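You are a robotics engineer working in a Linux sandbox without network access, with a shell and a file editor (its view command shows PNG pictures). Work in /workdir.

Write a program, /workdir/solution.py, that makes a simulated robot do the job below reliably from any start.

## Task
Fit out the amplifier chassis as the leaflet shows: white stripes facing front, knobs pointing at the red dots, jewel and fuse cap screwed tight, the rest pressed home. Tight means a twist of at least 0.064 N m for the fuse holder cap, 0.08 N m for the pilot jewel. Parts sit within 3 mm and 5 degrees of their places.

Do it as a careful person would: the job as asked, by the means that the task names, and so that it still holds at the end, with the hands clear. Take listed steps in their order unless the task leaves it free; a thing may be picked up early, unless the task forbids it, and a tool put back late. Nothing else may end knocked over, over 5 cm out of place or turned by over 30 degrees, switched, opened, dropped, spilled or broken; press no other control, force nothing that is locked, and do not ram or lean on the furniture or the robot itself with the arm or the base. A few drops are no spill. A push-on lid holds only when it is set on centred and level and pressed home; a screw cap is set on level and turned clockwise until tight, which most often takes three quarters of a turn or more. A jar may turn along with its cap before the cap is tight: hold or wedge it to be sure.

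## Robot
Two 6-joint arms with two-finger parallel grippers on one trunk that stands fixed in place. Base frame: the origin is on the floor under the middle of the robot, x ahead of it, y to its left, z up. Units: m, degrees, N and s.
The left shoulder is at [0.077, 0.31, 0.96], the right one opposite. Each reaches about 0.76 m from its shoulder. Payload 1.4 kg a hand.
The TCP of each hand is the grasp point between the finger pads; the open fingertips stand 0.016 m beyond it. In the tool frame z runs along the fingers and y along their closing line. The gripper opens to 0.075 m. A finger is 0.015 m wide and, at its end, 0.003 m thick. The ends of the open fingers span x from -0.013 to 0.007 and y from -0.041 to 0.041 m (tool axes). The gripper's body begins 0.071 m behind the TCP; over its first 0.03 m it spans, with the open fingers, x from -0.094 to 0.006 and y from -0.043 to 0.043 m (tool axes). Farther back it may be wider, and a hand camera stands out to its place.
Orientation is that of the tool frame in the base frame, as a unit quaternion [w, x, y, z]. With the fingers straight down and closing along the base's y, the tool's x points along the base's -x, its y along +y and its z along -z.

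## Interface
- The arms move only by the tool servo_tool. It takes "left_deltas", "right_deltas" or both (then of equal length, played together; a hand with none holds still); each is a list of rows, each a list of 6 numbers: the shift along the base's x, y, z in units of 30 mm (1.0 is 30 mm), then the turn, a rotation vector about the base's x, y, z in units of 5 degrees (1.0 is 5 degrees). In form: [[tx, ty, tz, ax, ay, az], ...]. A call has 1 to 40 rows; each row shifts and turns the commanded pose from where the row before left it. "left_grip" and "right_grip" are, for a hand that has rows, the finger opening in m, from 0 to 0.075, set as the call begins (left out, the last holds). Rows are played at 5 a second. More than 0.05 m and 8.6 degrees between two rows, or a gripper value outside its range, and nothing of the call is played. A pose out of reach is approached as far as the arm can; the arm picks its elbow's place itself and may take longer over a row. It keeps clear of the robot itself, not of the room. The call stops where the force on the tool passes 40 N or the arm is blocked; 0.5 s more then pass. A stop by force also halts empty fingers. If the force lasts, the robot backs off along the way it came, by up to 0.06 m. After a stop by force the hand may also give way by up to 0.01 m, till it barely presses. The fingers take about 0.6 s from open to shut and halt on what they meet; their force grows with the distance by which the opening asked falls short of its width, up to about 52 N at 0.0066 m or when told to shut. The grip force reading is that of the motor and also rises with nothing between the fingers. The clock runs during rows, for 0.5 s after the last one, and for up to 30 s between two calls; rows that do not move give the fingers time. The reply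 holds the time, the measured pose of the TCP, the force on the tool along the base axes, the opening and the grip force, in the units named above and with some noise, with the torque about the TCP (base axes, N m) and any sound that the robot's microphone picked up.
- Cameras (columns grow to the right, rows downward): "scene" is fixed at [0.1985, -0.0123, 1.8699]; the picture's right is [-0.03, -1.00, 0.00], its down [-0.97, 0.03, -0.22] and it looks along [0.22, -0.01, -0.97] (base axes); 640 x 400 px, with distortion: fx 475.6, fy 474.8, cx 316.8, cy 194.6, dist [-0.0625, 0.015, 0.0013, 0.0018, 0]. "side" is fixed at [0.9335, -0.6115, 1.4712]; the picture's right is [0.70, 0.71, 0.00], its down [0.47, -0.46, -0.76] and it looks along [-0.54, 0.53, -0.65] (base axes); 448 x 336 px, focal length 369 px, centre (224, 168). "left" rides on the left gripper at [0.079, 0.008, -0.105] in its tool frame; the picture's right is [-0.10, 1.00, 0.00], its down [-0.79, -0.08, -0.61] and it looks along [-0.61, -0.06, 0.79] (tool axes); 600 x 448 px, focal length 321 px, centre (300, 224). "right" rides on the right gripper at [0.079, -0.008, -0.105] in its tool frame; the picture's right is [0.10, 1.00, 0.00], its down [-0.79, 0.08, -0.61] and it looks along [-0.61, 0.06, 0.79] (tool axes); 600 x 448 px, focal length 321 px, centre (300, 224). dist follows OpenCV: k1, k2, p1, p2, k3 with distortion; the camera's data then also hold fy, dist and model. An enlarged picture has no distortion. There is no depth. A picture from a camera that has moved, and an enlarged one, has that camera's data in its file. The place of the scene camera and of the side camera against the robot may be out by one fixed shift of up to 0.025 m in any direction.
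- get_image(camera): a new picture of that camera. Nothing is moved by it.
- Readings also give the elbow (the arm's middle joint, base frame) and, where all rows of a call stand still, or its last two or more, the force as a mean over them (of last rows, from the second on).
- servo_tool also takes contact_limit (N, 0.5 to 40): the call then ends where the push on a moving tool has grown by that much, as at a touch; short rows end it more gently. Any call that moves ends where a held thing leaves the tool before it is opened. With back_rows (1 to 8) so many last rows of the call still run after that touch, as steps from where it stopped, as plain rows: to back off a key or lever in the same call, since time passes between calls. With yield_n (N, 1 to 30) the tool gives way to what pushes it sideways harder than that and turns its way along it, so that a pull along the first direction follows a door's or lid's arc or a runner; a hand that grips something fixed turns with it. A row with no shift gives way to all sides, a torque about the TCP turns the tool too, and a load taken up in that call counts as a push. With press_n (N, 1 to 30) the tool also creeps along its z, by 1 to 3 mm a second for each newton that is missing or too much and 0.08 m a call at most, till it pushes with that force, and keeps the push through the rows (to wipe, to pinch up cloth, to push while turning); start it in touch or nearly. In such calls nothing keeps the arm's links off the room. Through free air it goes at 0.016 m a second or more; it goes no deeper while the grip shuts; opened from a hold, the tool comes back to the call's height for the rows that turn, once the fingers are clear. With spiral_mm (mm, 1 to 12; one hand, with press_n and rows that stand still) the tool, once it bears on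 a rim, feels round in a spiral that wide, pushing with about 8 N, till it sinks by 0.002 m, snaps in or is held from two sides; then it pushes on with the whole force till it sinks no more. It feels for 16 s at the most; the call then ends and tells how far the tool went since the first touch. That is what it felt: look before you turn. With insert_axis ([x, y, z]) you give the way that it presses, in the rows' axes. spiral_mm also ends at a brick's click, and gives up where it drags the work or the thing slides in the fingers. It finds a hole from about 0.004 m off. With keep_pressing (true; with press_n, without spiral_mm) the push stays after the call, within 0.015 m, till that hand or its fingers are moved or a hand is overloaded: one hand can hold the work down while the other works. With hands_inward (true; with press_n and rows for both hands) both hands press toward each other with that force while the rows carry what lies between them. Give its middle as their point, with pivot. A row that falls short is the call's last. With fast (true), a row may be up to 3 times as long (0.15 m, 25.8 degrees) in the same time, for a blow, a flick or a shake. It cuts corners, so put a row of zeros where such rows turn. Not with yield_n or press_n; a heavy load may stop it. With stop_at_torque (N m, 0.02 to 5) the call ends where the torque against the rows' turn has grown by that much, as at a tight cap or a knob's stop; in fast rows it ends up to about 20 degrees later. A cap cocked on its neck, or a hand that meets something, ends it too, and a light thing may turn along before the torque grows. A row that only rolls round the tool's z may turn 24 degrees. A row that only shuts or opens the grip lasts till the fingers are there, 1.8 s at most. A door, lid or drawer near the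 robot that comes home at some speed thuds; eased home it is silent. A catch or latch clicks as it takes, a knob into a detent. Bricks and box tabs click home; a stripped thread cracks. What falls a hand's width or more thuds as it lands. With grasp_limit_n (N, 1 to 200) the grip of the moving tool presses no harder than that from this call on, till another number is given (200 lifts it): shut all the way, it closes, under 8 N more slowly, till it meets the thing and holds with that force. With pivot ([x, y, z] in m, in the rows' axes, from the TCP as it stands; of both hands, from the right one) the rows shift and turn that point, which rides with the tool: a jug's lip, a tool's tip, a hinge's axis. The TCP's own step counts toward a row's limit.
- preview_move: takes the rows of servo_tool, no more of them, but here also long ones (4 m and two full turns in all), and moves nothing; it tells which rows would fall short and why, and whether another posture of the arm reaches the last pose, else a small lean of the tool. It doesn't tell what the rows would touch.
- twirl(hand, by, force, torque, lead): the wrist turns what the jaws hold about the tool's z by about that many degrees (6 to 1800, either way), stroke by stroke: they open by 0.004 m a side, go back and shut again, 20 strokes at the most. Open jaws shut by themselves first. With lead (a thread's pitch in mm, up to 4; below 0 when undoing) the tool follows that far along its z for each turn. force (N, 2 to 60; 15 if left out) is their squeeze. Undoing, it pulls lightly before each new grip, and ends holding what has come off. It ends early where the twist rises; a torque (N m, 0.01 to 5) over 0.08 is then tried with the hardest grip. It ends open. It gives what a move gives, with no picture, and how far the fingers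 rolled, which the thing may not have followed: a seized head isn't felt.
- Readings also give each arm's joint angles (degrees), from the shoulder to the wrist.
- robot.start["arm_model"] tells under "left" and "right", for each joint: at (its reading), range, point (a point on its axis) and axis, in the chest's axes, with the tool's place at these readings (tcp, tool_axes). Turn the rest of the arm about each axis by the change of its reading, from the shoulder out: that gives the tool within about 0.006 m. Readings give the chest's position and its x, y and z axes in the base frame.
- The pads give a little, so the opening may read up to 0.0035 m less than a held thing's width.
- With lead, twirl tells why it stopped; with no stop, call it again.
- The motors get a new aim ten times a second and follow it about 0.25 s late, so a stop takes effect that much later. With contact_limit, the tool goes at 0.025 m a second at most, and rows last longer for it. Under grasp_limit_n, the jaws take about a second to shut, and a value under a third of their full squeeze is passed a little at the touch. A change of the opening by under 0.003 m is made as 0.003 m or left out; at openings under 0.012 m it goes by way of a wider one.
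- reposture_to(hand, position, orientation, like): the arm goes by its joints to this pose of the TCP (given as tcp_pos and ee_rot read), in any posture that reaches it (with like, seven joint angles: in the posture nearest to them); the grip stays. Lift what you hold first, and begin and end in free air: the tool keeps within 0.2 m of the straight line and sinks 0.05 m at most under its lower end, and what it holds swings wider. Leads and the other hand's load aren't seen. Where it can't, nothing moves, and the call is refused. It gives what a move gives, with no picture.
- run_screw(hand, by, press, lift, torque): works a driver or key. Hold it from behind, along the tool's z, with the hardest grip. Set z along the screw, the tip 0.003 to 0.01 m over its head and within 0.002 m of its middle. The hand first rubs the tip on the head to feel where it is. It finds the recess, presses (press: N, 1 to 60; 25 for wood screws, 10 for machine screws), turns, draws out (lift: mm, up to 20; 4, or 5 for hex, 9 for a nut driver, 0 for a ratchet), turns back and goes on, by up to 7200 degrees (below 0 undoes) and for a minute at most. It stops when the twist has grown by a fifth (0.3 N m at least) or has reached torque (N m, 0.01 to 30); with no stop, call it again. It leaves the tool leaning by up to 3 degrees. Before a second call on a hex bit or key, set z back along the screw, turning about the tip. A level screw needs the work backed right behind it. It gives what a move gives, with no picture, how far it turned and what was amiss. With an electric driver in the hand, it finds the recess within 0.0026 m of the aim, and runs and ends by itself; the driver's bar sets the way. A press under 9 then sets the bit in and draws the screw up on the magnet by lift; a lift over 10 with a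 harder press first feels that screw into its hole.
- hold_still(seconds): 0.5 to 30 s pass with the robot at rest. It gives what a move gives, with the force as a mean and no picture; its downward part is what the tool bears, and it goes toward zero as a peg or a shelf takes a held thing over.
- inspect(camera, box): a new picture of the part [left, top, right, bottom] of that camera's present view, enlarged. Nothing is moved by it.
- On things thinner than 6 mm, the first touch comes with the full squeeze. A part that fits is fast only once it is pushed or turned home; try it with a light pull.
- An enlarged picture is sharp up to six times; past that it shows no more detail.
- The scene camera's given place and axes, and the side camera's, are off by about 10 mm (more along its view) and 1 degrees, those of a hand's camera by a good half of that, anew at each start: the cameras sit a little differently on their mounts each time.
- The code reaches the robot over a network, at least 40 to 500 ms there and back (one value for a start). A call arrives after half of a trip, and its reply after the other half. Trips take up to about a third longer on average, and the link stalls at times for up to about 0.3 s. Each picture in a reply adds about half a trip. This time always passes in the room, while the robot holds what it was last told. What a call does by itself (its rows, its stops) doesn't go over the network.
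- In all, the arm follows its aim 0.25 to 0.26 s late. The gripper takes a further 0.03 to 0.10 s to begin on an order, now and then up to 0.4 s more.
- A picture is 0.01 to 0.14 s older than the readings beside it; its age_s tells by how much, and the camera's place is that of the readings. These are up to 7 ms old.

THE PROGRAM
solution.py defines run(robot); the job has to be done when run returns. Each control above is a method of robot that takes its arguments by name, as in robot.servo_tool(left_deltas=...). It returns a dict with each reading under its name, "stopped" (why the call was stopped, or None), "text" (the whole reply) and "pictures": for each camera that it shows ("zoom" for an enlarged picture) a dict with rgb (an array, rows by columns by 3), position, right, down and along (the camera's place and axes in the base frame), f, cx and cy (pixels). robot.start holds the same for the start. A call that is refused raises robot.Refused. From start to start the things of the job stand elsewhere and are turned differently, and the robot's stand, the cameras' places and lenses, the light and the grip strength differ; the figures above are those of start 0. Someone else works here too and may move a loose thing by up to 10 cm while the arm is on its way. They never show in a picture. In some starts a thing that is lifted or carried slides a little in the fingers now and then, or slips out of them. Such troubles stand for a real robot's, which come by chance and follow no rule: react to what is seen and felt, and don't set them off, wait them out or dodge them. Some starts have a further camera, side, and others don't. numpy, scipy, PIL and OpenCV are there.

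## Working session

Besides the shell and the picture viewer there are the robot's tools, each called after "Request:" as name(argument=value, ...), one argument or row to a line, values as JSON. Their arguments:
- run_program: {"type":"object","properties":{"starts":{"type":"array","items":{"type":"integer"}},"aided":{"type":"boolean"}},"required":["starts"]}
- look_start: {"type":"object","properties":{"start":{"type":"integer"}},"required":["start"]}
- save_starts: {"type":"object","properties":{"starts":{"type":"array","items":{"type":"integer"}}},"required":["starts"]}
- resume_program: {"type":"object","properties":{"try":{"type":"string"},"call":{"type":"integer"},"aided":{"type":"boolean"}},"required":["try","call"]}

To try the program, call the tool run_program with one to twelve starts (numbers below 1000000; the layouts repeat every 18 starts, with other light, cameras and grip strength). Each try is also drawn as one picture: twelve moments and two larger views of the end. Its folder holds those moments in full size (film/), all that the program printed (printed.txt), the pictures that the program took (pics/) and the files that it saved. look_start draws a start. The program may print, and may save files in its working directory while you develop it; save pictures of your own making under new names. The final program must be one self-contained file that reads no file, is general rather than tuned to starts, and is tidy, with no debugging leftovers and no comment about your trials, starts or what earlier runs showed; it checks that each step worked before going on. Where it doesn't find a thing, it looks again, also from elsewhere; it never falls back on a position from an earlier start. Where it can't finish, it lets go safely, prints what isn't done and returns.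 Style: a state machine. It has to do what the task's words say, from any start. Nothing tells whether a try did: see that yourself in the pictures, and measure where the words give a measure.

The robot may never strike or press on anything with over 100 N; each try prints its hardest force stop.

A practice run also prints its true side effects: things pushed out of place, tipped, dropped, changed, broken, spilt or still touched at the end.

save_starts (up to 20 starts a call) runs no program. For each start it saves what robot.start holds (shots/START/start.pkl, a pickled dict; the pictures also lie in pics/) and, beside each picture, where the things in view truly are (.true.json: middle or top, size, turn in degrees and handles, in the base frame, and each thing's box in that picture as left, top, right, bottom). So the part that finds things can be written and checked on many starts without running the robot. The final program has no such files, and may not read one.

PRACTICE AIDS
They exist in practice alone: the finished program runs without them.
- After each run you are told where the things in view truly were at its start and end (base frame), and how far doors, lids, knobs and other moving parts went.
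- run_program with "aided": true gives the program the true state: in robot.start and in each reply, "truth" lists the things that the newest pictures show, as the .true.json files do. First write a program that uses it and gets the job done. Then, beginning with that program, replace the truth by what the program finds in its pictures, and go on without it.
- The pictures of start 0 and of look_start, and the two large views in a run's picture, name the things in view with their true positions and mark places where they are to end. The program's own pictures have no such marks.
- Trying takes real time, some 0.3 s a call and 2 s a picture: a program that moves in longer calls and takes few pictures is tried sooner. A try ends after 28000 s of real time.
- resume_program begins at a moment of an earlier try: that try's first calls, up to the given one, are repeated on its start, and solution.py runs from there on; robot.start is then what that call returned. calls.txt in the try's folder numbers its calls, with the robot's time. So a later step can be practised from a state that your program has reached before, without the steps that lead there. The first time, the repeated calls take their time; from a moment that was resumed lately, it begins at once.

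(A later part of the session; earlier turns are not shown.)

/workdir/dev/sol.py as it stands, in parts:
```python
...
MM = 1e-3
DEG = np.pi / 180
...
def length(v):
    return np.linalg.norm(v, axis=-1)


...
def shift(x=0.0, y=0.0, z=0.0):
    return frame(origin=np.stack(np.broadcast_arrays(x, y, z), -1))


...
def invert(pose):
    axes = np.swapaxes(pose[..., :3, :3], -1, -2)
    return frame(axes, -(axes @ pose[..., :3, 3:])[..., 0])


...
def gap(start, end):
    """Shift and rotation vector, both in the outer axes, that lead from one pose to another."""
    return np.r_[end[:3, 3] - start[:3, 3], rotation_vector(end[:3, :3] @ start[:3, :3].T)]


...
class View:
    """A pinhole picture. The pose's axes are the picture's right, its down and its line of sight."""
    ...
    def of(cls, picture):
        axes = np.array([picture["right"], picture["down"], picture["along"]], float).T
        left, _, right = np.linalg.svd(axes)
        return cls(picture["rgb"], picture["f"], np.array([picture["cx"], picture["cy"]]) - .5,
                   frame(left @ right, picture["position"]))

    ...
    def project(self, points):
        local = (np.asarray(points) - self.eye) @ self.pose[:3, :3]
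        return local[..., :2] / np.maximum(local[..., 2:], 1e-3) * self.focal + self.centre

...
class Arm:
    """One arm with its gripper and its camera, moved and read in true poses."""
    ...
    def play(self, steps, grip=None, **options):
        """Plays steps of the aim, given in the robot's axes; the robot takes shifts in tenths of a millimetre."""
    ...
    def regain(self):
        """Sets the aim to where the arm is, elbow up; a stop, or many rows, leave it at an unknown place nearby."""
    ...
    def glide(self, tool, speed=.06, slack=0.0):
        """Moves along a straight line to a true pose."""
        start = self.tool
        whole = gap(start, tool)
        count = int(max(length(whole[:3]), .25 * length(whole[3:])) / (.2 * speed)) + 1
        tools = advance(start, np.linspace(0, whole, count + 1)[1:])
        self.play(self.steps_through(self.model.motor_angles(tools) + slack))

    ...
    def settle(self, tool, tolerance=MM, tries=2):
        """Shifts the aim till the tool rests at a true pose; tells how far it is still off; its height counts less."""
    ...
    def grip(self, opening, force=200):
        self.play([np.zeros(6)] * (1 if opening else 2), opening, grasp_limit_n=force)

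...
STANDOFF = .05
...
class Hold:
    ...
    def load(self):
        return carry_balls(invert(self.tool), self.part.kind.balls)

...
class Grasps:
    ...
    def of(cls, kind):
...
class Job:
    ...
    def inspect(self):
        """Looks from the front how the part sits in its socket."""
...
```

```bash
cd /workdir && cat dev/pr0.py | head -60; cat dev/build.py; ls dev | tr '\n' ' '
```

```text
def run(robot):
    robot.start["pictures"]["right"] = robot.get_image(camera="right")["pictures"]["right"]
    arm = Arm(robot, "right")
    goal = np.array([65.6, 49.8, 73.2, 48.8, -33.8, -83.4]) * DEG
    q0 = arm.q
    arm.follow([q0 + .65 * (goal - q0)], grip=.041)
    for f in np.arange(.69, 1.01, .0385):
        r = robot.get_image(camera="scene")
        print(round(f, 2), arm.reading[:3, 3].round(3), [(t["centre"], t["yaw"]) for t in r.get("truth", []) if t["name"] == "power tube" and t["centre"][2] < .8])
        arm.play(arm.steps_through([q0 + f * (goal - q0)]))
    for i in range(2):
        r = robot.get_image(camera="side") if i == 9 else robot.get_image(camera="right")
        print(arm.reading[:3, 3].round(3), [(t["centre"], t["yaw"]) for t in r.get("truth", []) if t["name"] == "power tube" and t["centre"][2] < .8])
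"""build.py [main.py] : concatenates src/ (+ dev logging unless 'final') into solution.py and dev/sol.py"""
import sys,glob,base64,zlib,textwrap,re,numpy as np
def source():
    s=''.join(open(f).read() for f in sorted(glob.glob('/workdir/src/*.py')))
    ink=np.load('/workdir/dev/ink_b.npy')>.45
    b=base64.b64encode(zlib.compress(np.packbits(ink).tobytes(),9)).decode()
    s=s.replace('@@LETTERING@@','\n'.join(textwrap.wrap(b,116)))
    for m in set(re.findall(r'@@(\w+)@@',s)): s=s.replace(f'@@{m}@@',open(f'/workdir/dev/{m}.txt').read().strip())
    return s
if __name__=='__main__':
    s=source(); open('/workdir/dev/sol.py','w').write(s)
    if sys.argv[1:]==['final']:
        s=''.join(l for l in s.splitlines(True) if '#DEV' not in l)
        s=re.sub(r'\n{4,}','\n\n\n',s); open('/workdir/solution.py','w').write(s.rstrip()+'\n')
    elif sys.argv[1:]:
        for f in sys.argv[1:]: s+='\n'+open('/workdir/dev/'+f).read()
        open('/workdir/solution.py','w').write(s)
    print(len(s.splitlines()),'lines')
004_start0.loc 004_start4.loc ang.py as0.py as1.py b0.py base0.py bench.pkl bench_new.pkl bench_old.pkl build.py cal0.py cal1.py cal2.py ch.py cl.py cmpb.py data.py dr.py dr1.py dr2.py drops.py dropsum.py e1.py e2.py e3.py e4.py e5.py e_1.py e_2.py e_3.py ed.py f0.py f1.py f2.py f3.py f4.py f5.py f6.py f7.py final_041.py fits0.pkl fr0.py fr1.py fr2.py fu.py g0.py g1.py geo0.py geo1.py hs.pkl hs.py ink_a.npy ink_b.npy jac.py k0.py k1.py kin0.py kn.py kn2.py kn3.py ld.py lint.py ln.py ln2.py ln3.py loc0.py log.py m_cal.py m_cal2.py m_cal3.py m_survey.py mock.out mock.py mont.py only.py ortho0.py ortho_a.npy ortho_b.npy p0.py p1.py plot.py pr0.py q1.py re1.py rec.py s0.py scen.py seen.py sh.py sh2.pkl sh2.py sh3.py sl.py sol.py sol_old.py src_031 src_033 src_035 src_038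 src_039 src_041 st.py st0.py st1.py st2.py st3.py st4.py stats.pkl t0.py t1.py t118.py t118b.py t2.py t3.py tl.py tmpl0.py tmpl1.py tr.py tr.sh v v1.py v2.py v3.py warp.npy x1.py x10.py x11.py x12.py x13.py x14.py x15.py x2.py x3.py x4.py x5.py x6.py x7.py x8.py x9.py x_base.py x_drift.py x_feel.py x_roll.py # NOTES (dev log; keep short)
```

```bash
cd /workdir && sed -n '505,526p' runs/042_start161/trace.txt | cut -c1-220; sed -n '765,783p' runs/042_start163/trace.txt | cut -c1-220; sed -n 1,120p src/00_head.py | tail -95; sed -n 1,136p src/10_kin.py
```

```text
  refit tube shield [-201.4 -507.6  -43.2] ax [-0.95  0.31  0.04] e0.20 c0.60 s1.00 moved [-0.4  0.6  1.3] 2d ERR [-0.4  1.4  0.8] tilt 87/90 yaw -108.0
  seen tube shield [-201.4 -507.6  -43.6] ax [-0.95  0.31  0.05] e0.20 c0.60 s1.00 moved [-0.  -0.1 -0.4] 0d ERR [-0.4  1.4  0.4] tilt 87/90 yaw -108.0
plan tube shield [-201. -508.  -43.] right slant 42 tool [-4.  0. 44.] roll -0.00 start 0.23 total 1.15 direct
== pick tube shield #536 t=761
  bead 1.7
  refit tube shield [-201.4 -508.5  -44.5] ax [-0.95  0.3  -0.  ] e0.19 c0.56 s1.00 moved [-0.1 -0.9 -1.3] 3d ERR [-0.4  0.5 -0.5] tilt 90/90 yaw -108.0
  seen tube shield [-201.6 -508.9  -44.5] ax [-0.95  0.3  -0.01] e0.37 c0.34 s1.00 moved [-0.2 -0.5 -0. ] 1d ERR [-0.6  0.1 -0.5] tilt 90/90 yaw -108.0
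    approach 36 off [-1.3 -0.1  0.4 -0.   0.4 -0.3]
    approach 23 off [-1.7 -0.1 -0.6  0.2 -0.3  0.2]
    approach 11 off [-0.4  1.6 -0.1  0.   0.1  0.5]
    approach 0 off [ 0.1 -0.9  0.2 -0.1 -0.2 -0.1]
  grip 26.3 of 26.8 off [ 1.7 -1.3  0.  -0.1 -0.2 -0.1]
== seat tube shield #544 t=774
  vantage 6 1.45
  bearings left 15 [ 0.1  0.2 -0.  -0.   0.   0. ]
  held tube shield [ -2.6  15.8 106.7] ax [0.   0.03 1.  ] e0.45 c0.36 s1.00 moved [ 1.3  0.2 -1.7] 2d ERR [-0.6  0.8  0.7] tilt 2/0 yaw 35.0
  bead 0.0
    approach 13 off [-0.3 -1.  -2.2 -0.4  0.5 -0. ]
    approach 7 off [-0.4 -0.1  0.5  0.1  0.1 -0.1]
    approach 4 off [ 0.1  0.1  1.5  0.2 -0.2 -0. ]
    rubbed [0. 0.] [-1.9  1.6 -7.2]
  felt [-1.9  1.6 48.8]
  refit tube shield [ 159.9 -241.1  -43.7] ax [-0.93 -0.37  0.03] e0.33 c0.62 s0.99 moved [13.8  4.8 -2.8] 175d ERR [-1.1 -1.1  0.3] tilt 88/90 yaw 112.0
  seen tube shield [ 160.  -241.   -43.7] ax [-0.93 -0.37  0.03] e0.33 c0.62 s0.99 moved [ 0.  0. -0.] 1d ERR [-1.  -1.   0.3] tilt 89/90 yaw 112.0
== choose tube shield #675 t=1288
plan tube shield [ 160. -241.  -44.] right slant 42 tool [-7.  0. 59.] roll -0.17 start 2.11 total 3.14 direct
== pick tube shield #675 t=1288
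  bead 1.8
  refit tube shield [ 160.3 -241.   -44.4] ax [-0.93 -0.37  0.  ] e0.32 c0.55 s1.00 moved [ 0.4  0.  -0.8] 1d ERR [-0.7 -1.  -0.4] tilt 90/90 yaw 112.0
  seen tube shield [ 160.  -241.3  -44.2] ax [-0.93 -0.36 -0.  ] e0.34 c0.34 s1.00 moved [-0.4 -0.3  0.2] 1d ERR [-1.  -1.3 -0.2] tilt 90/90 yaw 112.0
    approach 36 off [-0.8  0.7  2.4 -0.   0.2  0.2]
    approach 23 off [ 0.3 -1.1  0.8  0.  -0.4 -0.1]
    approach 11 off [-0.2 -1.4  0.2  0.1 -0.2 -0.2]
    approach 0 off [ 0.6 -0.7 -0.7  0.1 -0.1 -0.2]
  grip 26.4 of 26.8 off [ 0.7 -0.5 -0.3  0.1  0.1 -0.1]
== seat tube shield #683 t=1302
  vantage 60 0.42
  bearings left 16 [-0.2  0.1  0.2 -0.   0.  -0. ]
  held tube shield [  -2.9 -109.4  103.5] ax [-0.01  0.04  1.  ] e0.34 c0.27 s1.00 moved [ 0.7  0.3 -3.8] 2d ERR [0.1 0.6 0.5] tilt 2/1 yaw -104.0
  bead 0.0
    approach 13 off [-0.6  0.8  2.5 -0.2 -0.2  0. ]

class Stopped(Trouble):
    """The robot cut a move short."""


def trace(*args):  #DEV
    pass  #DEV


def record(*args, **more):  #DEV
    pass  #DEV


# ---------------------------------------------------------------------------------------------
# Rigid motions
# ---------------------------------------------------------------------------------------------

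def unit(v):
    return v / np.maximum(np.linalg.norm(v, axis=-1, keepdims=True), 1e-12)


def wrap(angle):
    return (angle + np.pi) % (2 * np.pi) - np.pi


def length(v):
    return np.linalg.norm(v, axis=-1)


def rotation(vector):
    vector = np.asarray(vector, float)
    angle = length(vector)[..., None, None]
    skew = np.cross(np.eye(3), unit(vector)[..., None, :])
    return np.eye(3) + np.sin(angle) * skew + (1 - np.cos(angle)) * skew @ skew


def rotation_vector(matrix):
    skew = np.array([matrix[2, 1] - matrix[1, 2], matrix[0, 2] - matrix[2, 0], matrix[1, 0] - matrix[0, 1]]) / 2
    sine = np.linalg.norm(skew)
    return skew * np.arctan2(sine, (np.trace(matrix[:3, :3]) - 1) / 2) / max(sine, 1e-12)


def frame(axes=np.eye(3), origin=(0, 0, 0)):
    """Pose(s) from axes (as columns) and origin."""
    axes, origin = np.asarray(axes, float), np.asarray(origin, float)
    pose = np.zeros(np.broadcast_shapes(axes.shape[:-2], origin.shape[:-1]) + (4, 4))
    pose[..., :3, :3], pose[..., :3, 3], pose[..., 3, 3] = axes, origin, 1
    return pose


def turn(axis, angle):
    """Pose(s) of a turn about the axis with that index."""
    angle = np.asarray(angle, float)
    pose = np.tile(np.eye(4), angle.shape + (1, 1))
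    i, j = (axis + 1) % 3, (axis + 2) % 3
    pose[..., i, i] = pose[..., j, j] = np.cos(angle)
    pose[..., j, i], pose[..., i, j] = np.sin(angle), -np.sin(angle)
    return pose


def shift(x=0.0, y=0.0, z=0.0):
    return frame(origin=np.stack(np.broadcast_arrays(x, y, z), -1))


def nudge(six):
    """Pose from a shift and a rotation vector."""
    return frame(rotation(six[3:]), six[:3])


def invert(pose):
    axes = np.swapaxes(pose[..., :3, :3], -1, -2)
    return frame(axes, -(axes @ pose[..., :3, 3:])[..., 0])


def carry(pose, points):
    """Points given in the frame of the pose(s), in the outer frame."""
    points = np.asarray(points, float)
    moved = points @ np.swapaxes(pose[..., :3, :3], -1, -2)
    return moved + (pose[..., :3, 3] if points.ndim == 1 else pose[..., None, :3, 3])


def gap(start, end):
    """Shift and rotation vector, both in the outer axes, that lead from one pose to another."""
    return np.r_[end[:3, 3] - start[:3, 3], rotation_vector(end[:3, :3] @ start[:3, :3].T)]


def advance(pose, six):
    """The pose after a shift and a turn about its own origin, both in the outer axes."""
    return frame(rotation(six[..., 3:]) @ pose[..., :3, :3], pose[..., :3, 3] + six[..., :3])


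def heading(pose):
    return np.arctan2(pose[..., 1, 0], pose[..., 0, 0])


# ---------------------------------------------------------------------------------------------
# Kinematics of one arm, from the point where its first axis is level with the shoulder
# ---------------------------------------------------------------------------------------------

SHOULDER, UPPER_ARM, WRIST, PALM, TCP_OFFSET = 0.02, 0.264, 0.074, 0.1663, 0.044
FOREARM, FOREARM_CRANK = np.hypot(0.245, 0.06), np.arctan2(0.06, 0.245)
# Joints: swivel, shoulder, elbow (0 = stretched), wrist pitch, wrist yaw, roll.
JOINT_LOW = np.array([-110, -40, 14, -88, -88, -118]) * DEG
JOINT_HIGH = np.array([110, 118, 161, 88, 88, 118]) * DEG
STIFFNESS = np.array([80, 80, 80, 10, 10, 10])
MOST_GIVE = np.array([10, 11, 10, 11, 11, 11]) * DEG


def link_frames(q):
    """Frames of the six links and of the tool for joint angles q."""
    swivel = turn(2, q[..., 0])
    upper = swivel @ shift(x=SHOULDER) @ turn(1, q[..., 1])
    fore = upper @ shift(z=UPPER_ARM) @ turn(1, q[..., 2])
    pitch = fore @ shift(z=FOREARM) @ turn(1, q[..., 3] + FOREARM_CRANK)
    yaw = pitch @ shift(z=WRIST) @ turn(0, -q[..., 4])
    roll = yaw @ turn(2, q[..., 5])
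    return swivel, upper, fore, pitch, yaw, roll, roll @ shift(TCP_OFFSET, 0, PALM)


def forward(q):
    return link_frames(q)[-1]


def inverse(tool):
    """Joint angles (elbow up) for tool poses; the elbow angle is below 0 where they are too far."""
    x, z = tool[..., :3, 0], tool[..., :3, 2]
    centre = tool[..., :3, 3] - PALM * z - TCP_OFFSET * x
    swivel = np.arctan2(centre[..., 1], centre[..., 0])
    out = np.stack([np.cos(swivel), np.sin(swivel), 0 * swivel], -1)
    dip = np.arctan2(-z[..., 2], (z * out).sum(-1))
    yaw = np.arcsin(np.clip(out[..., 0] * z[..., 1] - out[..., 1] * z[..., 0], -1, 1))
    reach = np.hypot(centre[..., 0], centre[..., 1]) - WRIST * np.cos(dip) - SHOULDER
    height = centre[..., 2] + WRIST * np.sin(dip)
    cosine = (reach ** 2 + height ** 2 - UPPER_ARM ** 2 - FOREARM ** 2) / (2 * UPPER_ARM * FOREARM)
    elbow = np.where(cosine > 1, 1 - cosine, np.arccos(np.clip(cosine, -1, 1)))
    shoulder = np.arctan2(reach, height) - np.arctan2(FOREARM * np.sin(elbow), UPPER_ARM + FOREARM * np.cos(elbow))
    pitch = wrap(dip + np.pi / 2 - shoulder - elbow - FOREARM_CRANK)
    level = -out * np.sin(dip)[..., None] - UP * np.cos(dip)[..., None]
    roll = np.arctan2((np.cross(level, x) * z).sum(-1), (level * x).sum(-1))
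    return np.stack([swivel, shoulder, elbow, pitch, yaw, roll], -1)


def jacobian(q):
    """The tool's shift and turn (rows) for a turn of each joint (columns)."""
    *links, tool = link_frames(q)
    axes = [links[0][..., :3, 2], *[link[..., :3, 1] for link in links[1:4]], -links[4][..., :3, 0], links[5][..., :3, 2]]
    return np.stack([np.concatenate([np.cross(axis, (tool - link)[..., :3, 3]), axis], -1)
                     for axis, link in zip(axes, links)], -1)


def joint_room(q):
    """The least angle between the joints and their limits; near the stretch, the elbow's angle counts half."""
    room = np.minimum(q - JOINT_LOW, JOINT_HIGH - q)
    room[..., 2] = np.minimum((q[..., 2] - 11 * DEG) / 2, room[..., 2])
    room[..., 4] -= 8 * DEG
    return room.min(-1)


def gravity_torques(q):
    """Rough torque of the links' weight on each joint, in N m."""
    links = link_frames(q)
    weights = [(1, 13.0, (0, 0, 0.13)), (2, 10.0, (0, 0, 0.125)), (3, 4.4, (0, 0, 0.037)),
               (4, 4.0, (0, 0, 0.02)), (5, 6.4, (0.004, 0, 0.07))]
    axes = [links[0][..., :3, 2], *[link[..., :3, 1] for link in links[1:4]], -links[4][..., :3, 0], links[5][..., :3, 2]]
    torques = np.zeros(q.shape)
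    for link, weight, centre in weights:
        at = carry(links[link], centre)
        for joint in range(1, link + 1):
            lever = at - links[joint][..., :3, 3]
            torques[..., joint] += weight * (lever[..., 0] * axes[joint][..., 1] - lever[..., 1] * axes[joint][..., 0])
    return torques


class ArmModel:
    """How the true arm differs from its readings, fitted to sightings of the chassis.

    The 30 numbers: the arm's base, the joints' zeros, the camera's mount, the joints' give under
    the arm's weight and their play under it.
    """
    MEAN = np.r_[np.zeros(18), np.array([0, .07, 0, .3, .25, 0, 0, 0, 0, .04, .07, .14]) * DEG]
    SPREAD = np.r_[.04, .04, .03, np.array([1.2, 1.2, 2.5, 1.2, 1, 1, 1.5, 2, 2]) * DEG, .003, .003, .005,
                   np.array([.5, .5, .5, .001, .03, .05, .15, .2, .001, .001, .001, .001, .03, .04, .05]) * DEG]
    BACKLASH = np.array([.095, 0, 0, 0, .03, .02]) * DEG

    def __init__(self, base, mount):
        self.nominal_base, self.nominal_mount = base, mount
        self.values = self.MEAN.copy()
        self.sightings = []

    @property
    def base(self):
        return self.nominal_base @ nudge(self.values[:6])

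    @property
    def mount(self):
        return self.nominal_mount @ nudge(self.values[12:18])

    def joint_error(self, torques):
        return self.values[6:12] + self.values[18:24] * torques + self.values[24:] * np.tanh(torques / .05)

    def tool(self, q, lag=0.0):
        """True tool pose at the motor angles q, the links lagging by `lag` within their backlash."""
        return self.base @ forward(q - lag + self.joint_error(gravity_torques(q)))

    def motor_angles(self, tool, exact=True):
        q = inverse(invert(self.base) @ tool)
        rough = q - self.values[6:12]
        return q - self.joint_error(gravity_torques(rough)) if exact else rough

    def reframe(self, motion):
        """Takes the model over into another frame."""
        self.nominal_base = motion @ self.nominal_base
        self.sightings = [(q, torques, seen @ invert(motion), weight) for q, torques, seen, weight in self.sightings]

    def learn(self, q, lag, camera, covariance):
        """Takes in a true pose of the hand camera, with its covariance in the camera's own axes."""
        noise = np.diag(np.r_[[.3 * MM] * 3, [.05 * DEG] * 3] ** 2)
        weight = np.linalg.cholesky(np.linalg.inv(covariance + noise)).T
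        self.sightings.append((q - lag, gravity_torques(q), invert(camera), weight))
        angles, torques, seen, weights = map(np.array, zip(*self.sightings[:16], *self.sightings[16:][-50:]))

        def misfit(scaled):
            self.values = self.MEAN + scaled * self.SPREAD
            off = seen @ self.base @ forward(angles + self.joint_error(torques)) @ self.mount
            six = np.c_[off[:, :3, 3], (off[:, [2, 0, 1], [1, 2, 0]] - off[:, [1, 2, 0], [2, 0, 1]]) / 2]
            errors = (weights @ six[..., None]).ravel()
            return np.r_[errors / (1 + (errors / 3) ** 2) ** .25, scaled]

        misfit(least_squares(misfit, (self.values - self.MEAN) / self.SPREAD, max_nfev=12, ftol=1e-3).x)
```

```bash
cd /workdir && cat > dev/pr1.py <<'EOF'
def run(robot):
    np.set_printoptions(precision=4,suppress=True,linewidth=170)
    robot.start["pictures"]["right"] = robot.get_image(camera="right")["pictures"]["right"]
    arm = Arm(robot, "right")
    first = arm.reading
    r = robot.get_image(camera="left")
    print([(t["centre"], t.get("box")) for t in r.get("truth", []) if t["name"] == "tube shield"])
    boxes = [t for t in r["truth"] if t["name"] == "tube shield" and t["centre"][2] > .82]
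    t = min(boxes, key=lambda t: length(np.array(t["centre"]) - arm.reading[:3, 3]))
    l, tp, rt, b = t["box"]; cx, cy = (l + rt) / 2, (tp + b) / 2
    box = [max(0, cx - 120), max(0, cy - 90), min(600, cx + 120), min(448, cy + 90)]
    def show(tag):
        r = robot.inspect(camera="left", box=box)
        r2 = robot.inspect(camera="right", box=[150, 200, 450, 424])
        rep = arm.reply
        z = [tt["centre"] for tt in r["truth"] if tt["name"] == "tube shield" and length(np.array(tt["centre"]) - t["centre"]) < .03]
        print(tag, "tool-frame off", (invert(first) @ arm.reading)[:3, 3] / MM, (first[:3,:3].T @ gap(first, arm.reading)[3:] / DEG).round(1), "F", rep["right_ft_force"], "M", rep["right_wrist_torque"], "w", rep["right_grip_width"], z, [l for l in rep["text"].splitlines() if "heard" in l])
    print(first.round(3), arm.q / DEG)
    show("start")
    arm.grip(.0393)
    show("open")
    for i in range(5):
        arm.play([np.r_[-first[:3, 2] * .008, 0, 0, 0]])
        show(f"back {i}")
EOF
python3 dev/build.py pr1.py; grep -n '"box"\|box' shots/0/pics/000_scene.true.json | head -3; python3 -c "
import json;d=json.load(open('shots/0/pics/000_scene.true.json'));print(type(d)); print(str(d)[:500])"
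```

```text
2613 lines
1:{"time_s": 0.0, "things": [{"name": "mains fuse", "centre": [0.463, -0.195, 0.761], "size": [0.006, 0.006, 0.032], "yaw": -90.0, "tilt": 0, "foot_top_z": [0.745, 0.777]}, {"name": "rectifier tube", "centre": [0.415, 0.473, 0.758], "size": [0.037, 0.037, 0.109], "yaw": -171.0, "tilt": 90, "foot_top_z": [0.74, 0.777], "box": [107, 198, 125, 243]}, {"name": "power tube", "centre": [0.681, 0.33, 0.755], "size": [0.032, 0.032, 0.089], "yaw": -14.0, "tilt": 92, "foot_top_z": [0.734, 0.776], "box": [162, 107, 195, 126]}, {"name": "power tube", "centre": [0.503, 0.31, 0.791], "size": [0.032, 0.032, 0.089], "yaw": -90.0, "tilt": 0, "foot_top_z": [0.746, 0.835], "box": [170, 171, 191, 189]}, {"name": "preamp tube", "centre": [0.413, 0.415, 0.779], "size": [0.021, 0.021, 0.057], "yaw": -90.0, "tilt": 0, "foot_top_z": [0.751, 0.808], "box": [130, 214, 144, 225]}, {"name": "preamp tube", "centre": [0.339, 0.452, 0.75], "size": [0.021, 0.021, 0.057], "yaw": 62.0, "tilt": 90, "foot_top_z": [0.74, 0.761], "box": [115, 245, 134, 260]}, {"name": "preamp tube", "centre": [0.636, 0.457, 0.75], "size": [0.021, 0.021, 0.057], "yaw": 100.0, "tilt": 90, "foot_top_z": [0.74, 0.761], "box": [119, 130, 139, 141]}, {"name": "tube shield", "centre": [0.597, -0.23, 0.77], "size": [0.027, 0.027, 0.062], "yaw": -65.0, "tilt": 90, "foot_top_z": [0.751, 0.789], "box": [391, 125, 414, 151]}, {"name": "tube shield", "centre": [0.695, -0.286, 0.754], "size": [0.027, 0.027, 0.062], "yaw": 127.0, "tilt": 90, "foot_top_z": [0.734, 0.773], "box": [408, 91, 432, 115]}, {"name": "tube shield", "centre": [0.472, -0.409, 0.754], "size": [0.027, 0.027, 0.062], "yaw": 22.0, "tilt": 90, "foot_top_z": [0.734, 0.773], "box": [464, 177, 492, 196]}, {"name": "can capacitor", "centre": [0.503, 0.4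, 0.786], "size": [0.035, 0.035, 0.08], "yaw": -90.0, "tilt": 0, "foot_top_z": [0.746, 0.826], "box": [131, 170, 155, 191]}, {"name": "pilot bulb", "centre": [0.463, -0.275, 0.76], "size": [0.012, 0.012, 0.026], "yaw": -90.0, "tilt": 0, "foot_top_z": [0.747, 0.773], "box": [422, 188, 428, 194]}, {"name": "fuse holder cap", "centre": [0.388, -0.233, 0.766], "size": [0.019, 0.019, 0.02], "yaw": 76.0, "tilt": 0, "foot_top_z": [0.756, 0.776], "box": [405, 217, 415, 227]}, {"name": "pilot jewel", "centre": [0.403, -0.3, 0.772], "size": [0.024, 0.024, 0.032], "yaw": -90.0, "tilt": 0, "foot_top_z": [0.756, 0.788], "box": [431, 208, 443, 220]}, {"name": "pointer knob", "centre": [0.525, -0.195, 0.765], "size": [0.021, 0.033, 0.018], "yaw": -90.0, "tilt": 0, "foot_top_z": [0.756, 0.774], "box": [385, 159, 394, 174]}, {"name": "pointer knob", "centre": [0.525, -0.255, 0.765], "size": [0.021, 0.033, 0.018], "yaw": -90.0, "tilt": 0, "foot_top_z": [0.756, 0.774], "box": [409, 158, 418, 173]}]}
<class 'dict'>
{'time_s': 0.0, 'things': [{'name': 'mains fuse', 'centre': [0.463, -0.195, 0.761], 'size': [0.006, 0.006, 0.032], 'yaw': -90.0, 'tilt': 0, 'foot_top_z': [0.745, 0.777]}, {'name': 'rectifier tube', 'centre': [0.415, 0.473, 0.758], 'size': [0.037, 0.037, 0.109], 'yaw': -171.0, 'tilt': 90, 'foot_top_z': [0.74, 0.777], 'box': [107, 198, 125, 243]}, {'name': 'power tube', 'centre': [0.681, 0.33, 0.755], 'size': [0.032, 0.032, 0.089], 'yaw': -14.0, 'tilt': 92, 'foot_top_z': [0.734, 0.776], 'box': [16
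```

```bash
cd /workdir && cat > dev/pr1.py <<'EOF'
def run(robot):
    np.set_printoptions(precision=2,suppress=True,linewidth=170)
    robot.start["pictures"]["right"] = robot.get_image(camera="right")["pictures"]["right"]
    arm = Arm(robot, "right")
    first = arm.reading
    r = robot.get_image(camera="left")
    cx, cy = View.of(r["pictures"]["left"]).project(first[:3, 3][None])[0]
    cx, cy = np.clip(cx, 120, 480), np.clip(cy, 90, 358)
    box = [float(v) for v in (cx - 120, cy - 90, cx + 120, cy + 90)]
    def show(tag):
        r = robot.inspect(camera="left", box=box)
        r2 = robot.inspect(camera="right", box=[150, 200, 450, 424])
        rep = arm.reply
        z = [tt["centre"] for tt in r.get("truth", []) if tt["name"] == "tube shield" and length(np.array(tt["centre"]) - first[:3, 3]) < .045]
        print(tag, "off", (invert(first) @ arm.reading)[:3, 3] / MM, (first[:3,:3].T @ gap(first, arm.reading)[3:] / DEG).round(1), "F", np.array(rep["right_ft_force"]) @ first[:3, :3], "w", rep["right_grip_width"], z, [l for l in rep["text"].splitlines() if "heard" in l])
    print(first.round(3), arm.q / DEG)
    show("start")
    arm.grip(.0393)
    show("open")
    for i in range(5):
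        arm.play([np.r_[-first[:3, 2] * .008, 0, 0, 0]])
        show(f"back {i}")
EOF
python3 dev/build.py pr1.py
```

```text
2611 lines
```

Request:
resume_program(
  try="042_start161",
  call=569,
  aided=true,
)

```text
start 161: the program ran to its end; ended at 820 s after 22 calls; force stops 0; side effects: none; picture: runs/048_start161/film.png
truly, at the start (base frame, m): mains fuse middle [0.462, -0.296, 0.761], turned -94.0 degrees; rectifier tube middle [0.6, 0.386, 0.758], turned -25.0 degrees; power tube middle [0.666, 0.196, 0.756], turned 80.0 degrees; power tube middle [0.503, 0.21, 0.791], turned -90.0 degrees; preamp tube middle [0.496, 0.363, 0.75], turned 166.0 degrees; preamp tube middle [0.332, 0.187, 0.75], turned 168.0 degrees; preamp tube middle [0.375, 0.372, 0.75], turned 93.0 degrees; tube shield middle [0.678, -0.265, 0.754], turned -140.0 degrees; tube shield middle [0.572, -0.326, 0.77], turned -96.0 degrees; tube shield middle [0.384, -0.559, 0.754], turned -108.0 degrees; can capacitor middle [0.503, 0.3, 0.786], turned -90.0 degrees; pilot bulb middle [0.456, -0.376, 0.76], turned -94.0 degrees; fuse holder cap middle [0.382, -0.312, 0.766], turned 124.0 degrees; pilot jewel middle [0.395, -0.397, 0.772], turned -94.0 degrees; pointer knob middle [0.524, -0.3, 0.765], turned -94.0 degrees; pointer knob middle [0.52, -0.36, 0.765], turned -94.0 degrees
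truly, at the end (base frame, m): rectifier tube middle [0.645, 0.0, 0.854], turned -90.0 degrees; power tube middle [0.645, -0.124, 0.844], turned -90.0 degrees; power tube middle [0.645, -0.062, 0.844], turned -91.0 degrees; preamp tube middle [0.583, -0.156, 0.829], turned -155.0 degrees; preamp tube middle [0.583, -0.03, 0.829], turned 154.0 degrees; preamp tube middle [0.583, -0.093, 0.829], turned -86.0 degrees; tube shield middle [0.678, -0.265, 0.754], turned -140.0 degrees; tube shield middle [0.572, -0.326, 0.77], turned -96.0 degrees; tube shield middle [0.583, -0.03, 0.83], turned 37.0 degrees; can capacitor middle [0.503, 0.3, 0.786], turned -90.0 degrees; fuse holder cap middle [0.382, -0.312, 0.766], turned 124.0 degrees; pilot jewel middle [0.395, -0.397, 0.772], turned -94.0 degrees; pointer knob middle [0.524, -0.3, 0.765], turned -94.0 degrees; pointer knob middle [0.52, -0.36, 0.765], turned -94.0 degrees; pointer knob middle [0.516, -0.42, 0.765], turned -94.0 degrees; amplifier chassis middle [0.585, -0.05, 0.8], turned -90.0 degrees
[[ 0.64 -0.52  0.57  0.58]
 [-0.41 -0.85 -0.32 -0.04]
 [ 0.65 -0.03 -0.76  0.84]
 [ 0.    0.    0.    1.  ]] [  39.63   63.65   41.74   43.8   -37.48 -114.27]
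start off [0. 0. 0.] [0. 0. 0.] F [ 1.34 -9.61  3.61] w 0.0265 [[0.583, -0.03, 0.83]] ['heard: snap']
open off [-2.9   4.73 -0.16] [-1.  -0.6  0.6] F [0.22 0.5  0.57] w 0.0395 [[0.583, -0.03, 0.83]] []
back 0 off [-5.18  3.82 -5.12] [-0.7 -0.7  0.7] F [ 0.29 -5.56  3.22] w 0.0395 [[0.583, -0.03, 0.83]] []
back 1 off [ -6.08   4.29 -13.02] [-0.9 -1.1  0.6] F [-0.28 -1.18  0.99] w 0.0395 [[0.583, -0.03, 0.83]] []
back 2 off [ -8.     4.88 -20.89] [-1.2 -1.3  0.3] F [-0.98  3.97  0.33] w 0.0395 [[0.583, -0.03, 0.83]] []
back 3 off [ -8.54   4.57 -27.8 ] [-1.3 -1.4  0.3] F [-0.54 -1.5   0.64] w 0.0395 [[0.583, -0.03, 0.83]] []
back 4 off [ -6.42   4.47 -36.79] [-1.1 -1.2  0.6] F [-1.2   5.09 -1.74] w 0.0395 [[0.583, -0.03, 0.83]] []
```

```bash
cd /workdir && ls runs/048_start161/pics | grep png | tr '\n' ' ' && python3 - <<'EOF'
import cv2,glob,numpy as np
fs=sorted(f for f in glob.glob('/workdir/runs/048_start161/pics/*zoom*.png'))
print(len(fs))
ims=[cv2.resize(cv2.imread(f),(400,300))[::-1,::-1] for f in fs[-14:]]
L=ims[0::2][:4]; R=ims[1::2][:4]
cv2.imwrite('/workdir/dev/v/a.png',np.vstack([np.hstack(L),np.hstack(R)]))
EOF
```

```text
618_right.png 619_left.png 620_zoom.png 621_zoom.png 623_zoom.png 624_zoom.png 626_zoom.png 627_zoom.png 629_zoom.png 630_zoom.png 632_zoom.png 633_zoom.png 635_zoom.png 636_zoom.png 638_zoom.png 639_zoom.png 14
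```

View /workdir/dev/v/a.png

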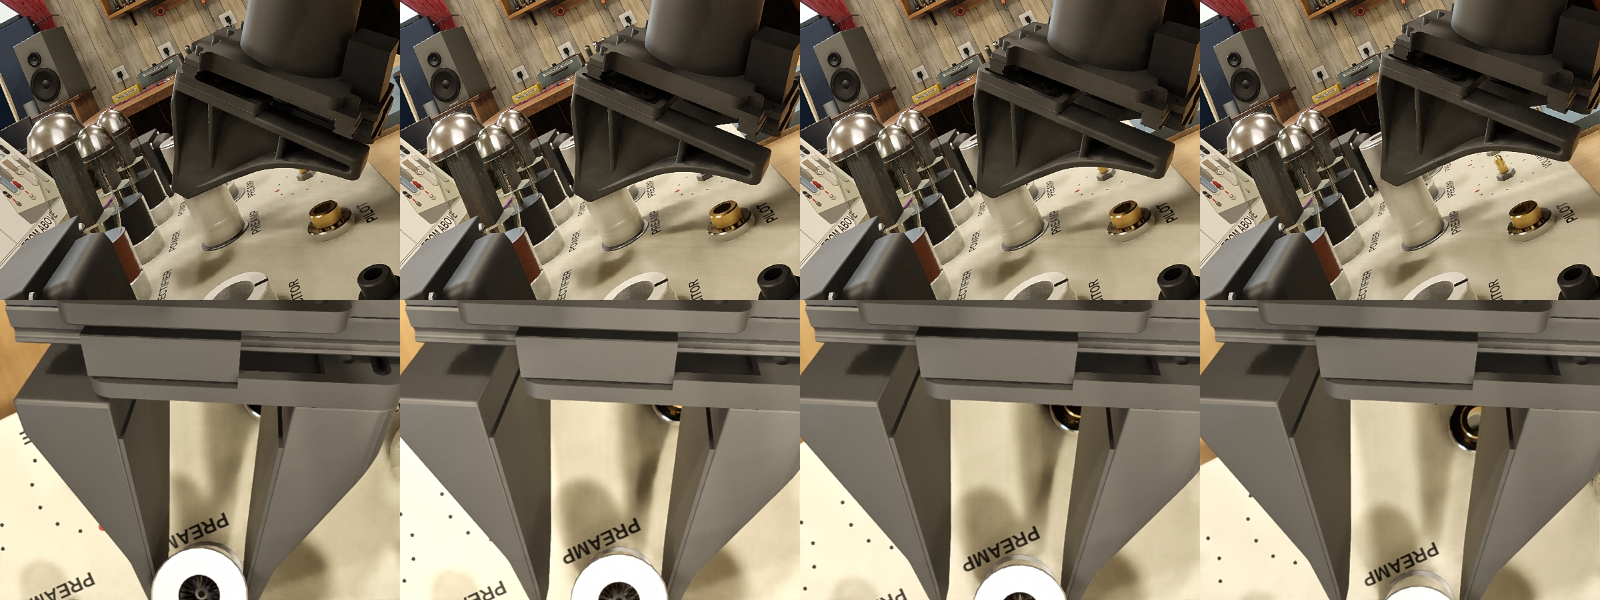

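```bash
cd /workdir && cat > dev/pr1.py <<'EOF'
MODE=0
def run(robot):
    np.set_printoptions(precision=2,suppress=True,linewidth=170)
    robot.start["pictures"]["right"] = robot.get_image(camera="right")["pictures"]["right"]
    arm = Arm(robot, "right")
    first = arm.reading; held = arm.tool
    def show(tag):
        rep = arm.reply
        r = robot.inspect(camera="right", box=[150, 200, 450, 424])
        z = [tt["centre"] for tt in r.get("truth", []) if tt["name"] == "tube shield" and length(np.array(tt["centre"]) - first[:3, 3]) < .045]
        print(tag, "off", (invert(first) @ arm.reading)[:3, 3] / MM, (first[:3,:3].T @ gap(first, arm.reading)[3:] / DEG).round(1), "q", arm.q / DEG, "F", np.array(rep["right_ft_force"]) @ first[:3, :3], z, [l for l in rep["text"].splitlines() if "heard" in l])
    show("start")
    arm.grip(.0393)
    show("open")
    arm.regain()
    show("regained")
    if MODE == 0:
        arm.glide(arm.tool @ shift(z=-STANDOFF), .09)
        show("back")
    else:
        arm.settle(held)
        show("settled")
        arm.glide(held @ shift(z=-STANDOFF), .09)
        show("back")
EOF
python3 dev/build.py pr1.py
```

```text
2613 lines
```

Request:
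resume_program(
  try="042_start161",
  call=569,
  aided=true,
)

```text
start 161: the program ran to its end; ended at 818 s after 8 calls; force stops 0; side effects: none; picture: runs/049_start161/film.png
truly, at the start (base frame, m): mains fuse middle [0.462, -0.296, 0.761], turned -94.0 degrees; rectifier tube middle [0.6, 0.386, 0.758], turned -25.0 degrees; power tube middle [0.666, 0.196, 0.756], turned 80.0 degrees; power tube middle [0.503, 0.21, 0.791], turned -90.0 degrees; preamp tube middle [0.496, 0.363, 0.75], turned 166.0 degrees; preamp tube middle [0.332, 0.187, 0.75], turned 168.0 degrees; preamp tube middle [0.375, 0.372, 0.75], turned 93.0 degrees; tube shield middle [0.678, -0.265, 0.754], turned -140.0 degrees; tube shield middle [0.572, -0.326, 0.77], turned -96.0 degrees; tube shield middle [0.384, -0.559, 0.754], turned -108.0 degrees; can capacitor middle [0.503, 0.3, 0.786], turned -90.0 degrees; pilot bulb middle [0.456, -0.376, 0.76], turned -94.0 degrees; fuse holder cap middle [0.382, -0.312, 0.766], turned 124.0 degrees; pilot jewel middle [0.395, -0.397, 0.772], turned -94.0 degrees; pointer knob middle [0.524, -0.3, 0.765], turned -94.0 degrees; pointer knob middle [0.52, -0.36, 0.765], turned -94.0 degrees
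truly, at the end (base frame, m): rectifier tube middle [0.645, 0.0, 0.854], turned -90.0 degrees; power tube middle [0.645, -0.124, 0.844], turned -90.0 degrees; power tube middle [0.645, -0.062, 0.844], turned -91.0 degrees; preamp tube middle [0.583, -0.156, 0.829], turned -155.0 degrees; preamp tube middle [0.583, -0.03, 0.829], turned 154.0 degrees; preamp tube middle [0.583, -0.093, 0.829], turned -86.0 degrees; tube shield middle [0.678, -0.265, 0.754], turned -140.0 degrees; tube shield middle [0.572, -0.326, 0.77], turned -96.0 degrees; tube shield middle [0.583, -0.03, 0.83], turned 37.0 degrees; can capacitor middle [0.503, 0.3, 0.786], turned -90.0 degrees; fuse holder cap middle [0.382, -0.312, 0.766], turned 124.0 degrees; pilot jewel middle [0.395, -0.397, 0.772], turned -94.0 degrees; pointer knob middle [0.524, -0.3, 0.765], turned -94.0 degrees; pointer knob middle [0.52, -0.36, 0.765], turned -94.0 degrees; pointer knob middle [0.516, -0.42, 0.765], turned -94.0 degrees; amplifier chassis middle [0.585, -0.05, 0.8], turned -90.0 degrees
start off [0. 0. 0.] [0. 0. 0.] q [  39.63   63.65   41.74   43.8   -37.48 -114.27] F [ 1.34 -9.61  3.61] [[0.583, -0.03, 0.83]] ['heard: snap']
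open off [-3.23  5.15  0.07] [-0.8 -0.7  0.7] q [  39.68   63.4    42.25   44.87  -37.22 -112.75] F [ 0.41 -7.98  2.63] [[0.583, -0.03, 0.83]] []
regained off [-3.77  4.91  0.8 ] [-0.7 -0.6  0.8] q [  39.69   63.47   42.36   44.55  -37.24 -112.67] F [-0.86  0.67 -0.36] [[0.583, -0.03, 0.83]] []
back off [ -4.81   4.4  -45.55] [-0.7 -0.9  0.6] q [  42.9    58.67   43.25   51.01  -37.74 -108.93] F [ 0.19 -3.94  0.58] [[0.583, -0.03, 0.83]] []
```

```bash
cd /workdir && grep -l pop runs/*/trace.txt | tr '\n' ' '; echo; cat runs/0[34]*/trace.txt | grep -o "heard: [a-z, ]*" | sort | uniq -c; for f in $(grep -l pop runs/*/trace.txt); do echo $f; grep -B7 -A2 pop $f | cut -c1-150 | tail -14; done | head -70; sed -i 's/^MODE=0/MODE=1/' dev/pr1.py; python3 dev/build.py pr1.py
```

```text
runs/025_start25/trace.txt runs/029_start22/trace.txt runs/034_start100/trace.txt runs/035_start120/trace.txt runs/042_start161/trace.txt runs/042_start163/trace.txt 
      2 heard: crash
      4 heard: pop
   1040 heard: snap
     20 heard: thud
      2 heard: thud, thud
runs/025_start25/trace.txt
    approach 23 off [ 1.5  0.6  0.2 -0.1 -0.1  0.1]
    approach 11 off [ 0.4  0.7  0.7  0.   0.  -0.2]
    approach 0 off [-0.8  0.8 -0.8  0.2  0.2 -0.3]
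  grip 19.8 of 12.0 off [-1.1 -1.3 -1.8 -0.  -0.  -0.1]
!! Trouble the fingers missed the part #627
== recover pointer knob #627 t=797
== survey pointer knob #629 t=799
   >>> # 630 ['heard: pop']
  gone pointer knob e-0.01 c-1.00 s1.00
  search pointer knob [ 72.5 393.8 -49. ] ax [0. 0. 1.] e0.21 c0.23 s0.71 ERR [219.5 321.8 -58. ] tilt 0/0 yaw -163.0
runs/029_start22/trace.txt
    pressed z 1.8
  shove 26 lean [0.25 0.25] give [ 0.3 10.3  5.3 11.   2.1  0.5] room 25
    pressed z 0.6
  shove 31 lean [0.25 0.25] give [ 0.4 12.3  6.3 13.1  2.5  0.6] room 26
    pressed z 0.6
  shove 36 lean [0.25 0.25] give [ 0.5 14.3  7.4 15.2  2.9  0.7] room 26
   >>> # 446 ['heard: snap']
   >>> # 447 ['heard: pop']
    stopped stopped in row 7 (right hand): the arm was blocked (hand on something outside); the commanded pose is now the measured one
== tick_off pilot bulb #449 t=855
runs/034_start100/trace.txt
  shove 21 lean [0.05 0.  ] give [  0.1   8.1   4.5   5.9 -10.7  -0.2] room 7
    pressed z 1.8
  shove 26 lean [0.05 0.1 ] give [  1.1  10.2   5.8   9.3 -11.   -0.7] room 8
    pressed z 0.7
  shove 31 lean [0.1 0.1] give [  1.5  12.    6.7   9.3 -12.4  -0.6] room 8
   >>> # 605 ['heard: snap']
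    pressed z 0.6
   >>> # 607 ['heard: pop']
== tick_off tube shield #607 t=964
== survey tube shield #607 t=964
runs/035_start120/trace.txt
  shove 21 lean [-0.05  0.15] give [  1.4   7.6   4.2   6.4 -18.3  -0.2] room 12
    pressed z 3.5
  shove 26 lean [-0.05  0.15] give [  1.7   9.4   5.2   7.9 -22.6  -0.2] room 12
    pressed z 5.5
  shove 31 lean [-0.05  0.2 ] give [  2.6  11.2   6.2   9.5 -26.1  -0.3] room 12
   >>> # 722 ['heard: snap']
    pressed z 1.4
   >>> # 724 ['heard: pop']
== tick_off tube shield #724 t=1138
== survey pilot bulb #724 t=1138
runs/042_start161/trace.txt
  held tube shield [-2.6 20.5 34.1] ax [-0.03  0.01  1.  ] e0.32 c0.42 s0.97 moved [1.1 0.2 0.3] 2d ERR [-0.6  1.5  1.1] tilt 2/2 yaw 36.0
== fasten tube shield #567 t=810
  shove 16 lean [ 0.  -0.1] give [-0.5  6.5  3.8  7.7 11.   0.2] room 6
    pressed z 3.1
  shove 21 lean [ 0.1 -0.2] give [-1.9  8.5  5.   9.8 12.   0.3] room 6
   >>> # 569 ['heard: snap']
    pressed z 2.2
   >>> # 571 ['heard: pop']
== tick_off tube shield #571 t=816
== survey tube shield #571 t=816
runs/042_start163/trace.txt
  shove 21 lean [-0.05  0.2 ] give [  1.8   7.9   4.5   6.6 -14.    0. ] room 10
    pressed z 3.7
  shove 26 lean [-0.05  0.25] give [  2.7   9.8   5.6   8.  -16.2   0. ] room 10
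    pressed z 2.2
  shove 31 lean [-0.1  0.3] give [  4.   11.8   7.   11.4 -17.6  -0.1] room 10
   >>> # 705 ['heard: snap']
    pressed z 0.8
   >>> # 707 ['heard: pop']
== tick_off tube shield #707 t=1345
== survey pilot bulb #707 t=1345
2613 lines
```

Request:
resume_program(
  try="042_start161",
  call=569,
  aided=true,
)

```text
start 161: the program ran to its end; ended at 819 s after 11 calls; force stops 0; side effects: none; picture: runs/050_start161/film.png
truly, at the start (base frame, m): mains fuse middle [0.462, -0.296, 0.761], turned -94.0 degrees; rectifier tube middle [0.6, 0.386, 0.758], turned -25.0 degrees; power tube middle [0.666, 0.196, 0.756], turned 80.0 degrees; power tube middle [0.503, 0.21, 0.791], turned -90.0 degrees; preamp tube middle [0.496, 0.363, 0.75], turned 166.0 degrees; preamp tube middle [0.332, 0.187, 0.75], turned 168.0 degrees; preamp tube middle [0.375, 0.372, 0.75], turned 93.0 degrees; tube shield middle [0.678, -0.265, 0.754], turned -140.0 degrees; tube shield middle [0.572, -0.326, 0.77], turned -96.0 degrees; tube shield middle [0.384, -0.559, 0.754], turned -108.0 degrees; can capacitor middle [0.503, 0.3, 0.786], turned -90.0 degrees; pilot bulb middle [0.456, -0.376, 0.76], turned -94.0 degrees; fuse holder cap middle [0.382, -0.312, 0.766], turned 124.0 degrees; pilot jewel middle [0.395, -0.397, 0.772], turned -94.0 degrees; pointer knob middle [0.524, -0.3, 0.765], turned -94.0 degrees; pointer knob middle [0.52, -0.36, 0.765], turned -94.0 degrees
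truly, at the end (base frame, m): rectifier tube middle [0.645, 0.0, 0.854], turned -90.0 degrees; power tube middle [0.645, -0.124, 0.844], turned -90.0 degrees; power tube middle [0.645, -0.062, 0.844], turned -91.0 degrees; preamp tube middle [0.583, -0.156, 0.829], turned -155.0 degrees; preamp tube middle [0.583, -0.03, 0.829], turned 154.0 degrees; preamp tube middle [0.583, -0.093, 0.829], turned -86.0 degrees; tube shield middle [0.678, -0.265, 0.754], turned -140.0 degrees; tube shield middle [0.572, -0.326, 0.77], turned -96.0 degrees; tube shield middle [0.583, -0.03, 0.83], turned 37.0 degrees; can capacitor middle [0.503, 0.3, 0.786], turned -90.0 degrees; fuse holder cap middle [0.382, -0.312, 0.766], turned 124.0 degrees; pilot jewel middle [0.395, -0.397, 0.772], turned -94.0 degrees; pointer knob middle [0.524, -0.3, 0.765], turned -94.0 degrees; pointer knob middle [0.52, -0.36, 0.765], turned -94.0 degrees; pointer knob middle [0.516, -0.42, 0.765], turned -94.0 degrees; amplifier chassis middle [0.585, -0.05, 0.8], turned -90.0 degrees
start off [0. 0. 0.] [0. 0. 0.] q [  39.63   63.65   41.74   43.8   -37.48 -114.27] F [ 1.34 -9.61  3.61] [[0.583, -0.03, 0.83]] ['heard: snap']
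open off [-3.23  5.15  0.07] [-0.8 -0.7  0.7] q [  39.68   63.4    42.25   44.87  -37.22 -112.75] F [ 0.41 -7.98  2.63] [[0.583, -0.03, 0.83]] []
regained off [-3.77  4.91  0.8 ] [-0.7 -0.6  0.8] q [  39.69   63.47   42.36   44.55  -37.24 -112.67] F [-0.86  0.67 -0.36] [[0.583, -0.03, 0.83]] []
settled off [ 2.18 -1.65 -3.08] [ 0.3 -0.1  0.2] q [  39.68   63.48   41.14   44.34  -37.3  -114.15] F [-0.16  2.77 -0.63] [[0.583, -0.03, 0.83]] []
back off [ -0.6   -1.1  -48.45] [ 0.4 -0.4  0. ] q [  42.92   58.37   43.11   49.85  -37.91 -110.46] F [ 0.58 -3.2   1.54] [[0.583, -0.03, 0.83]] []
```

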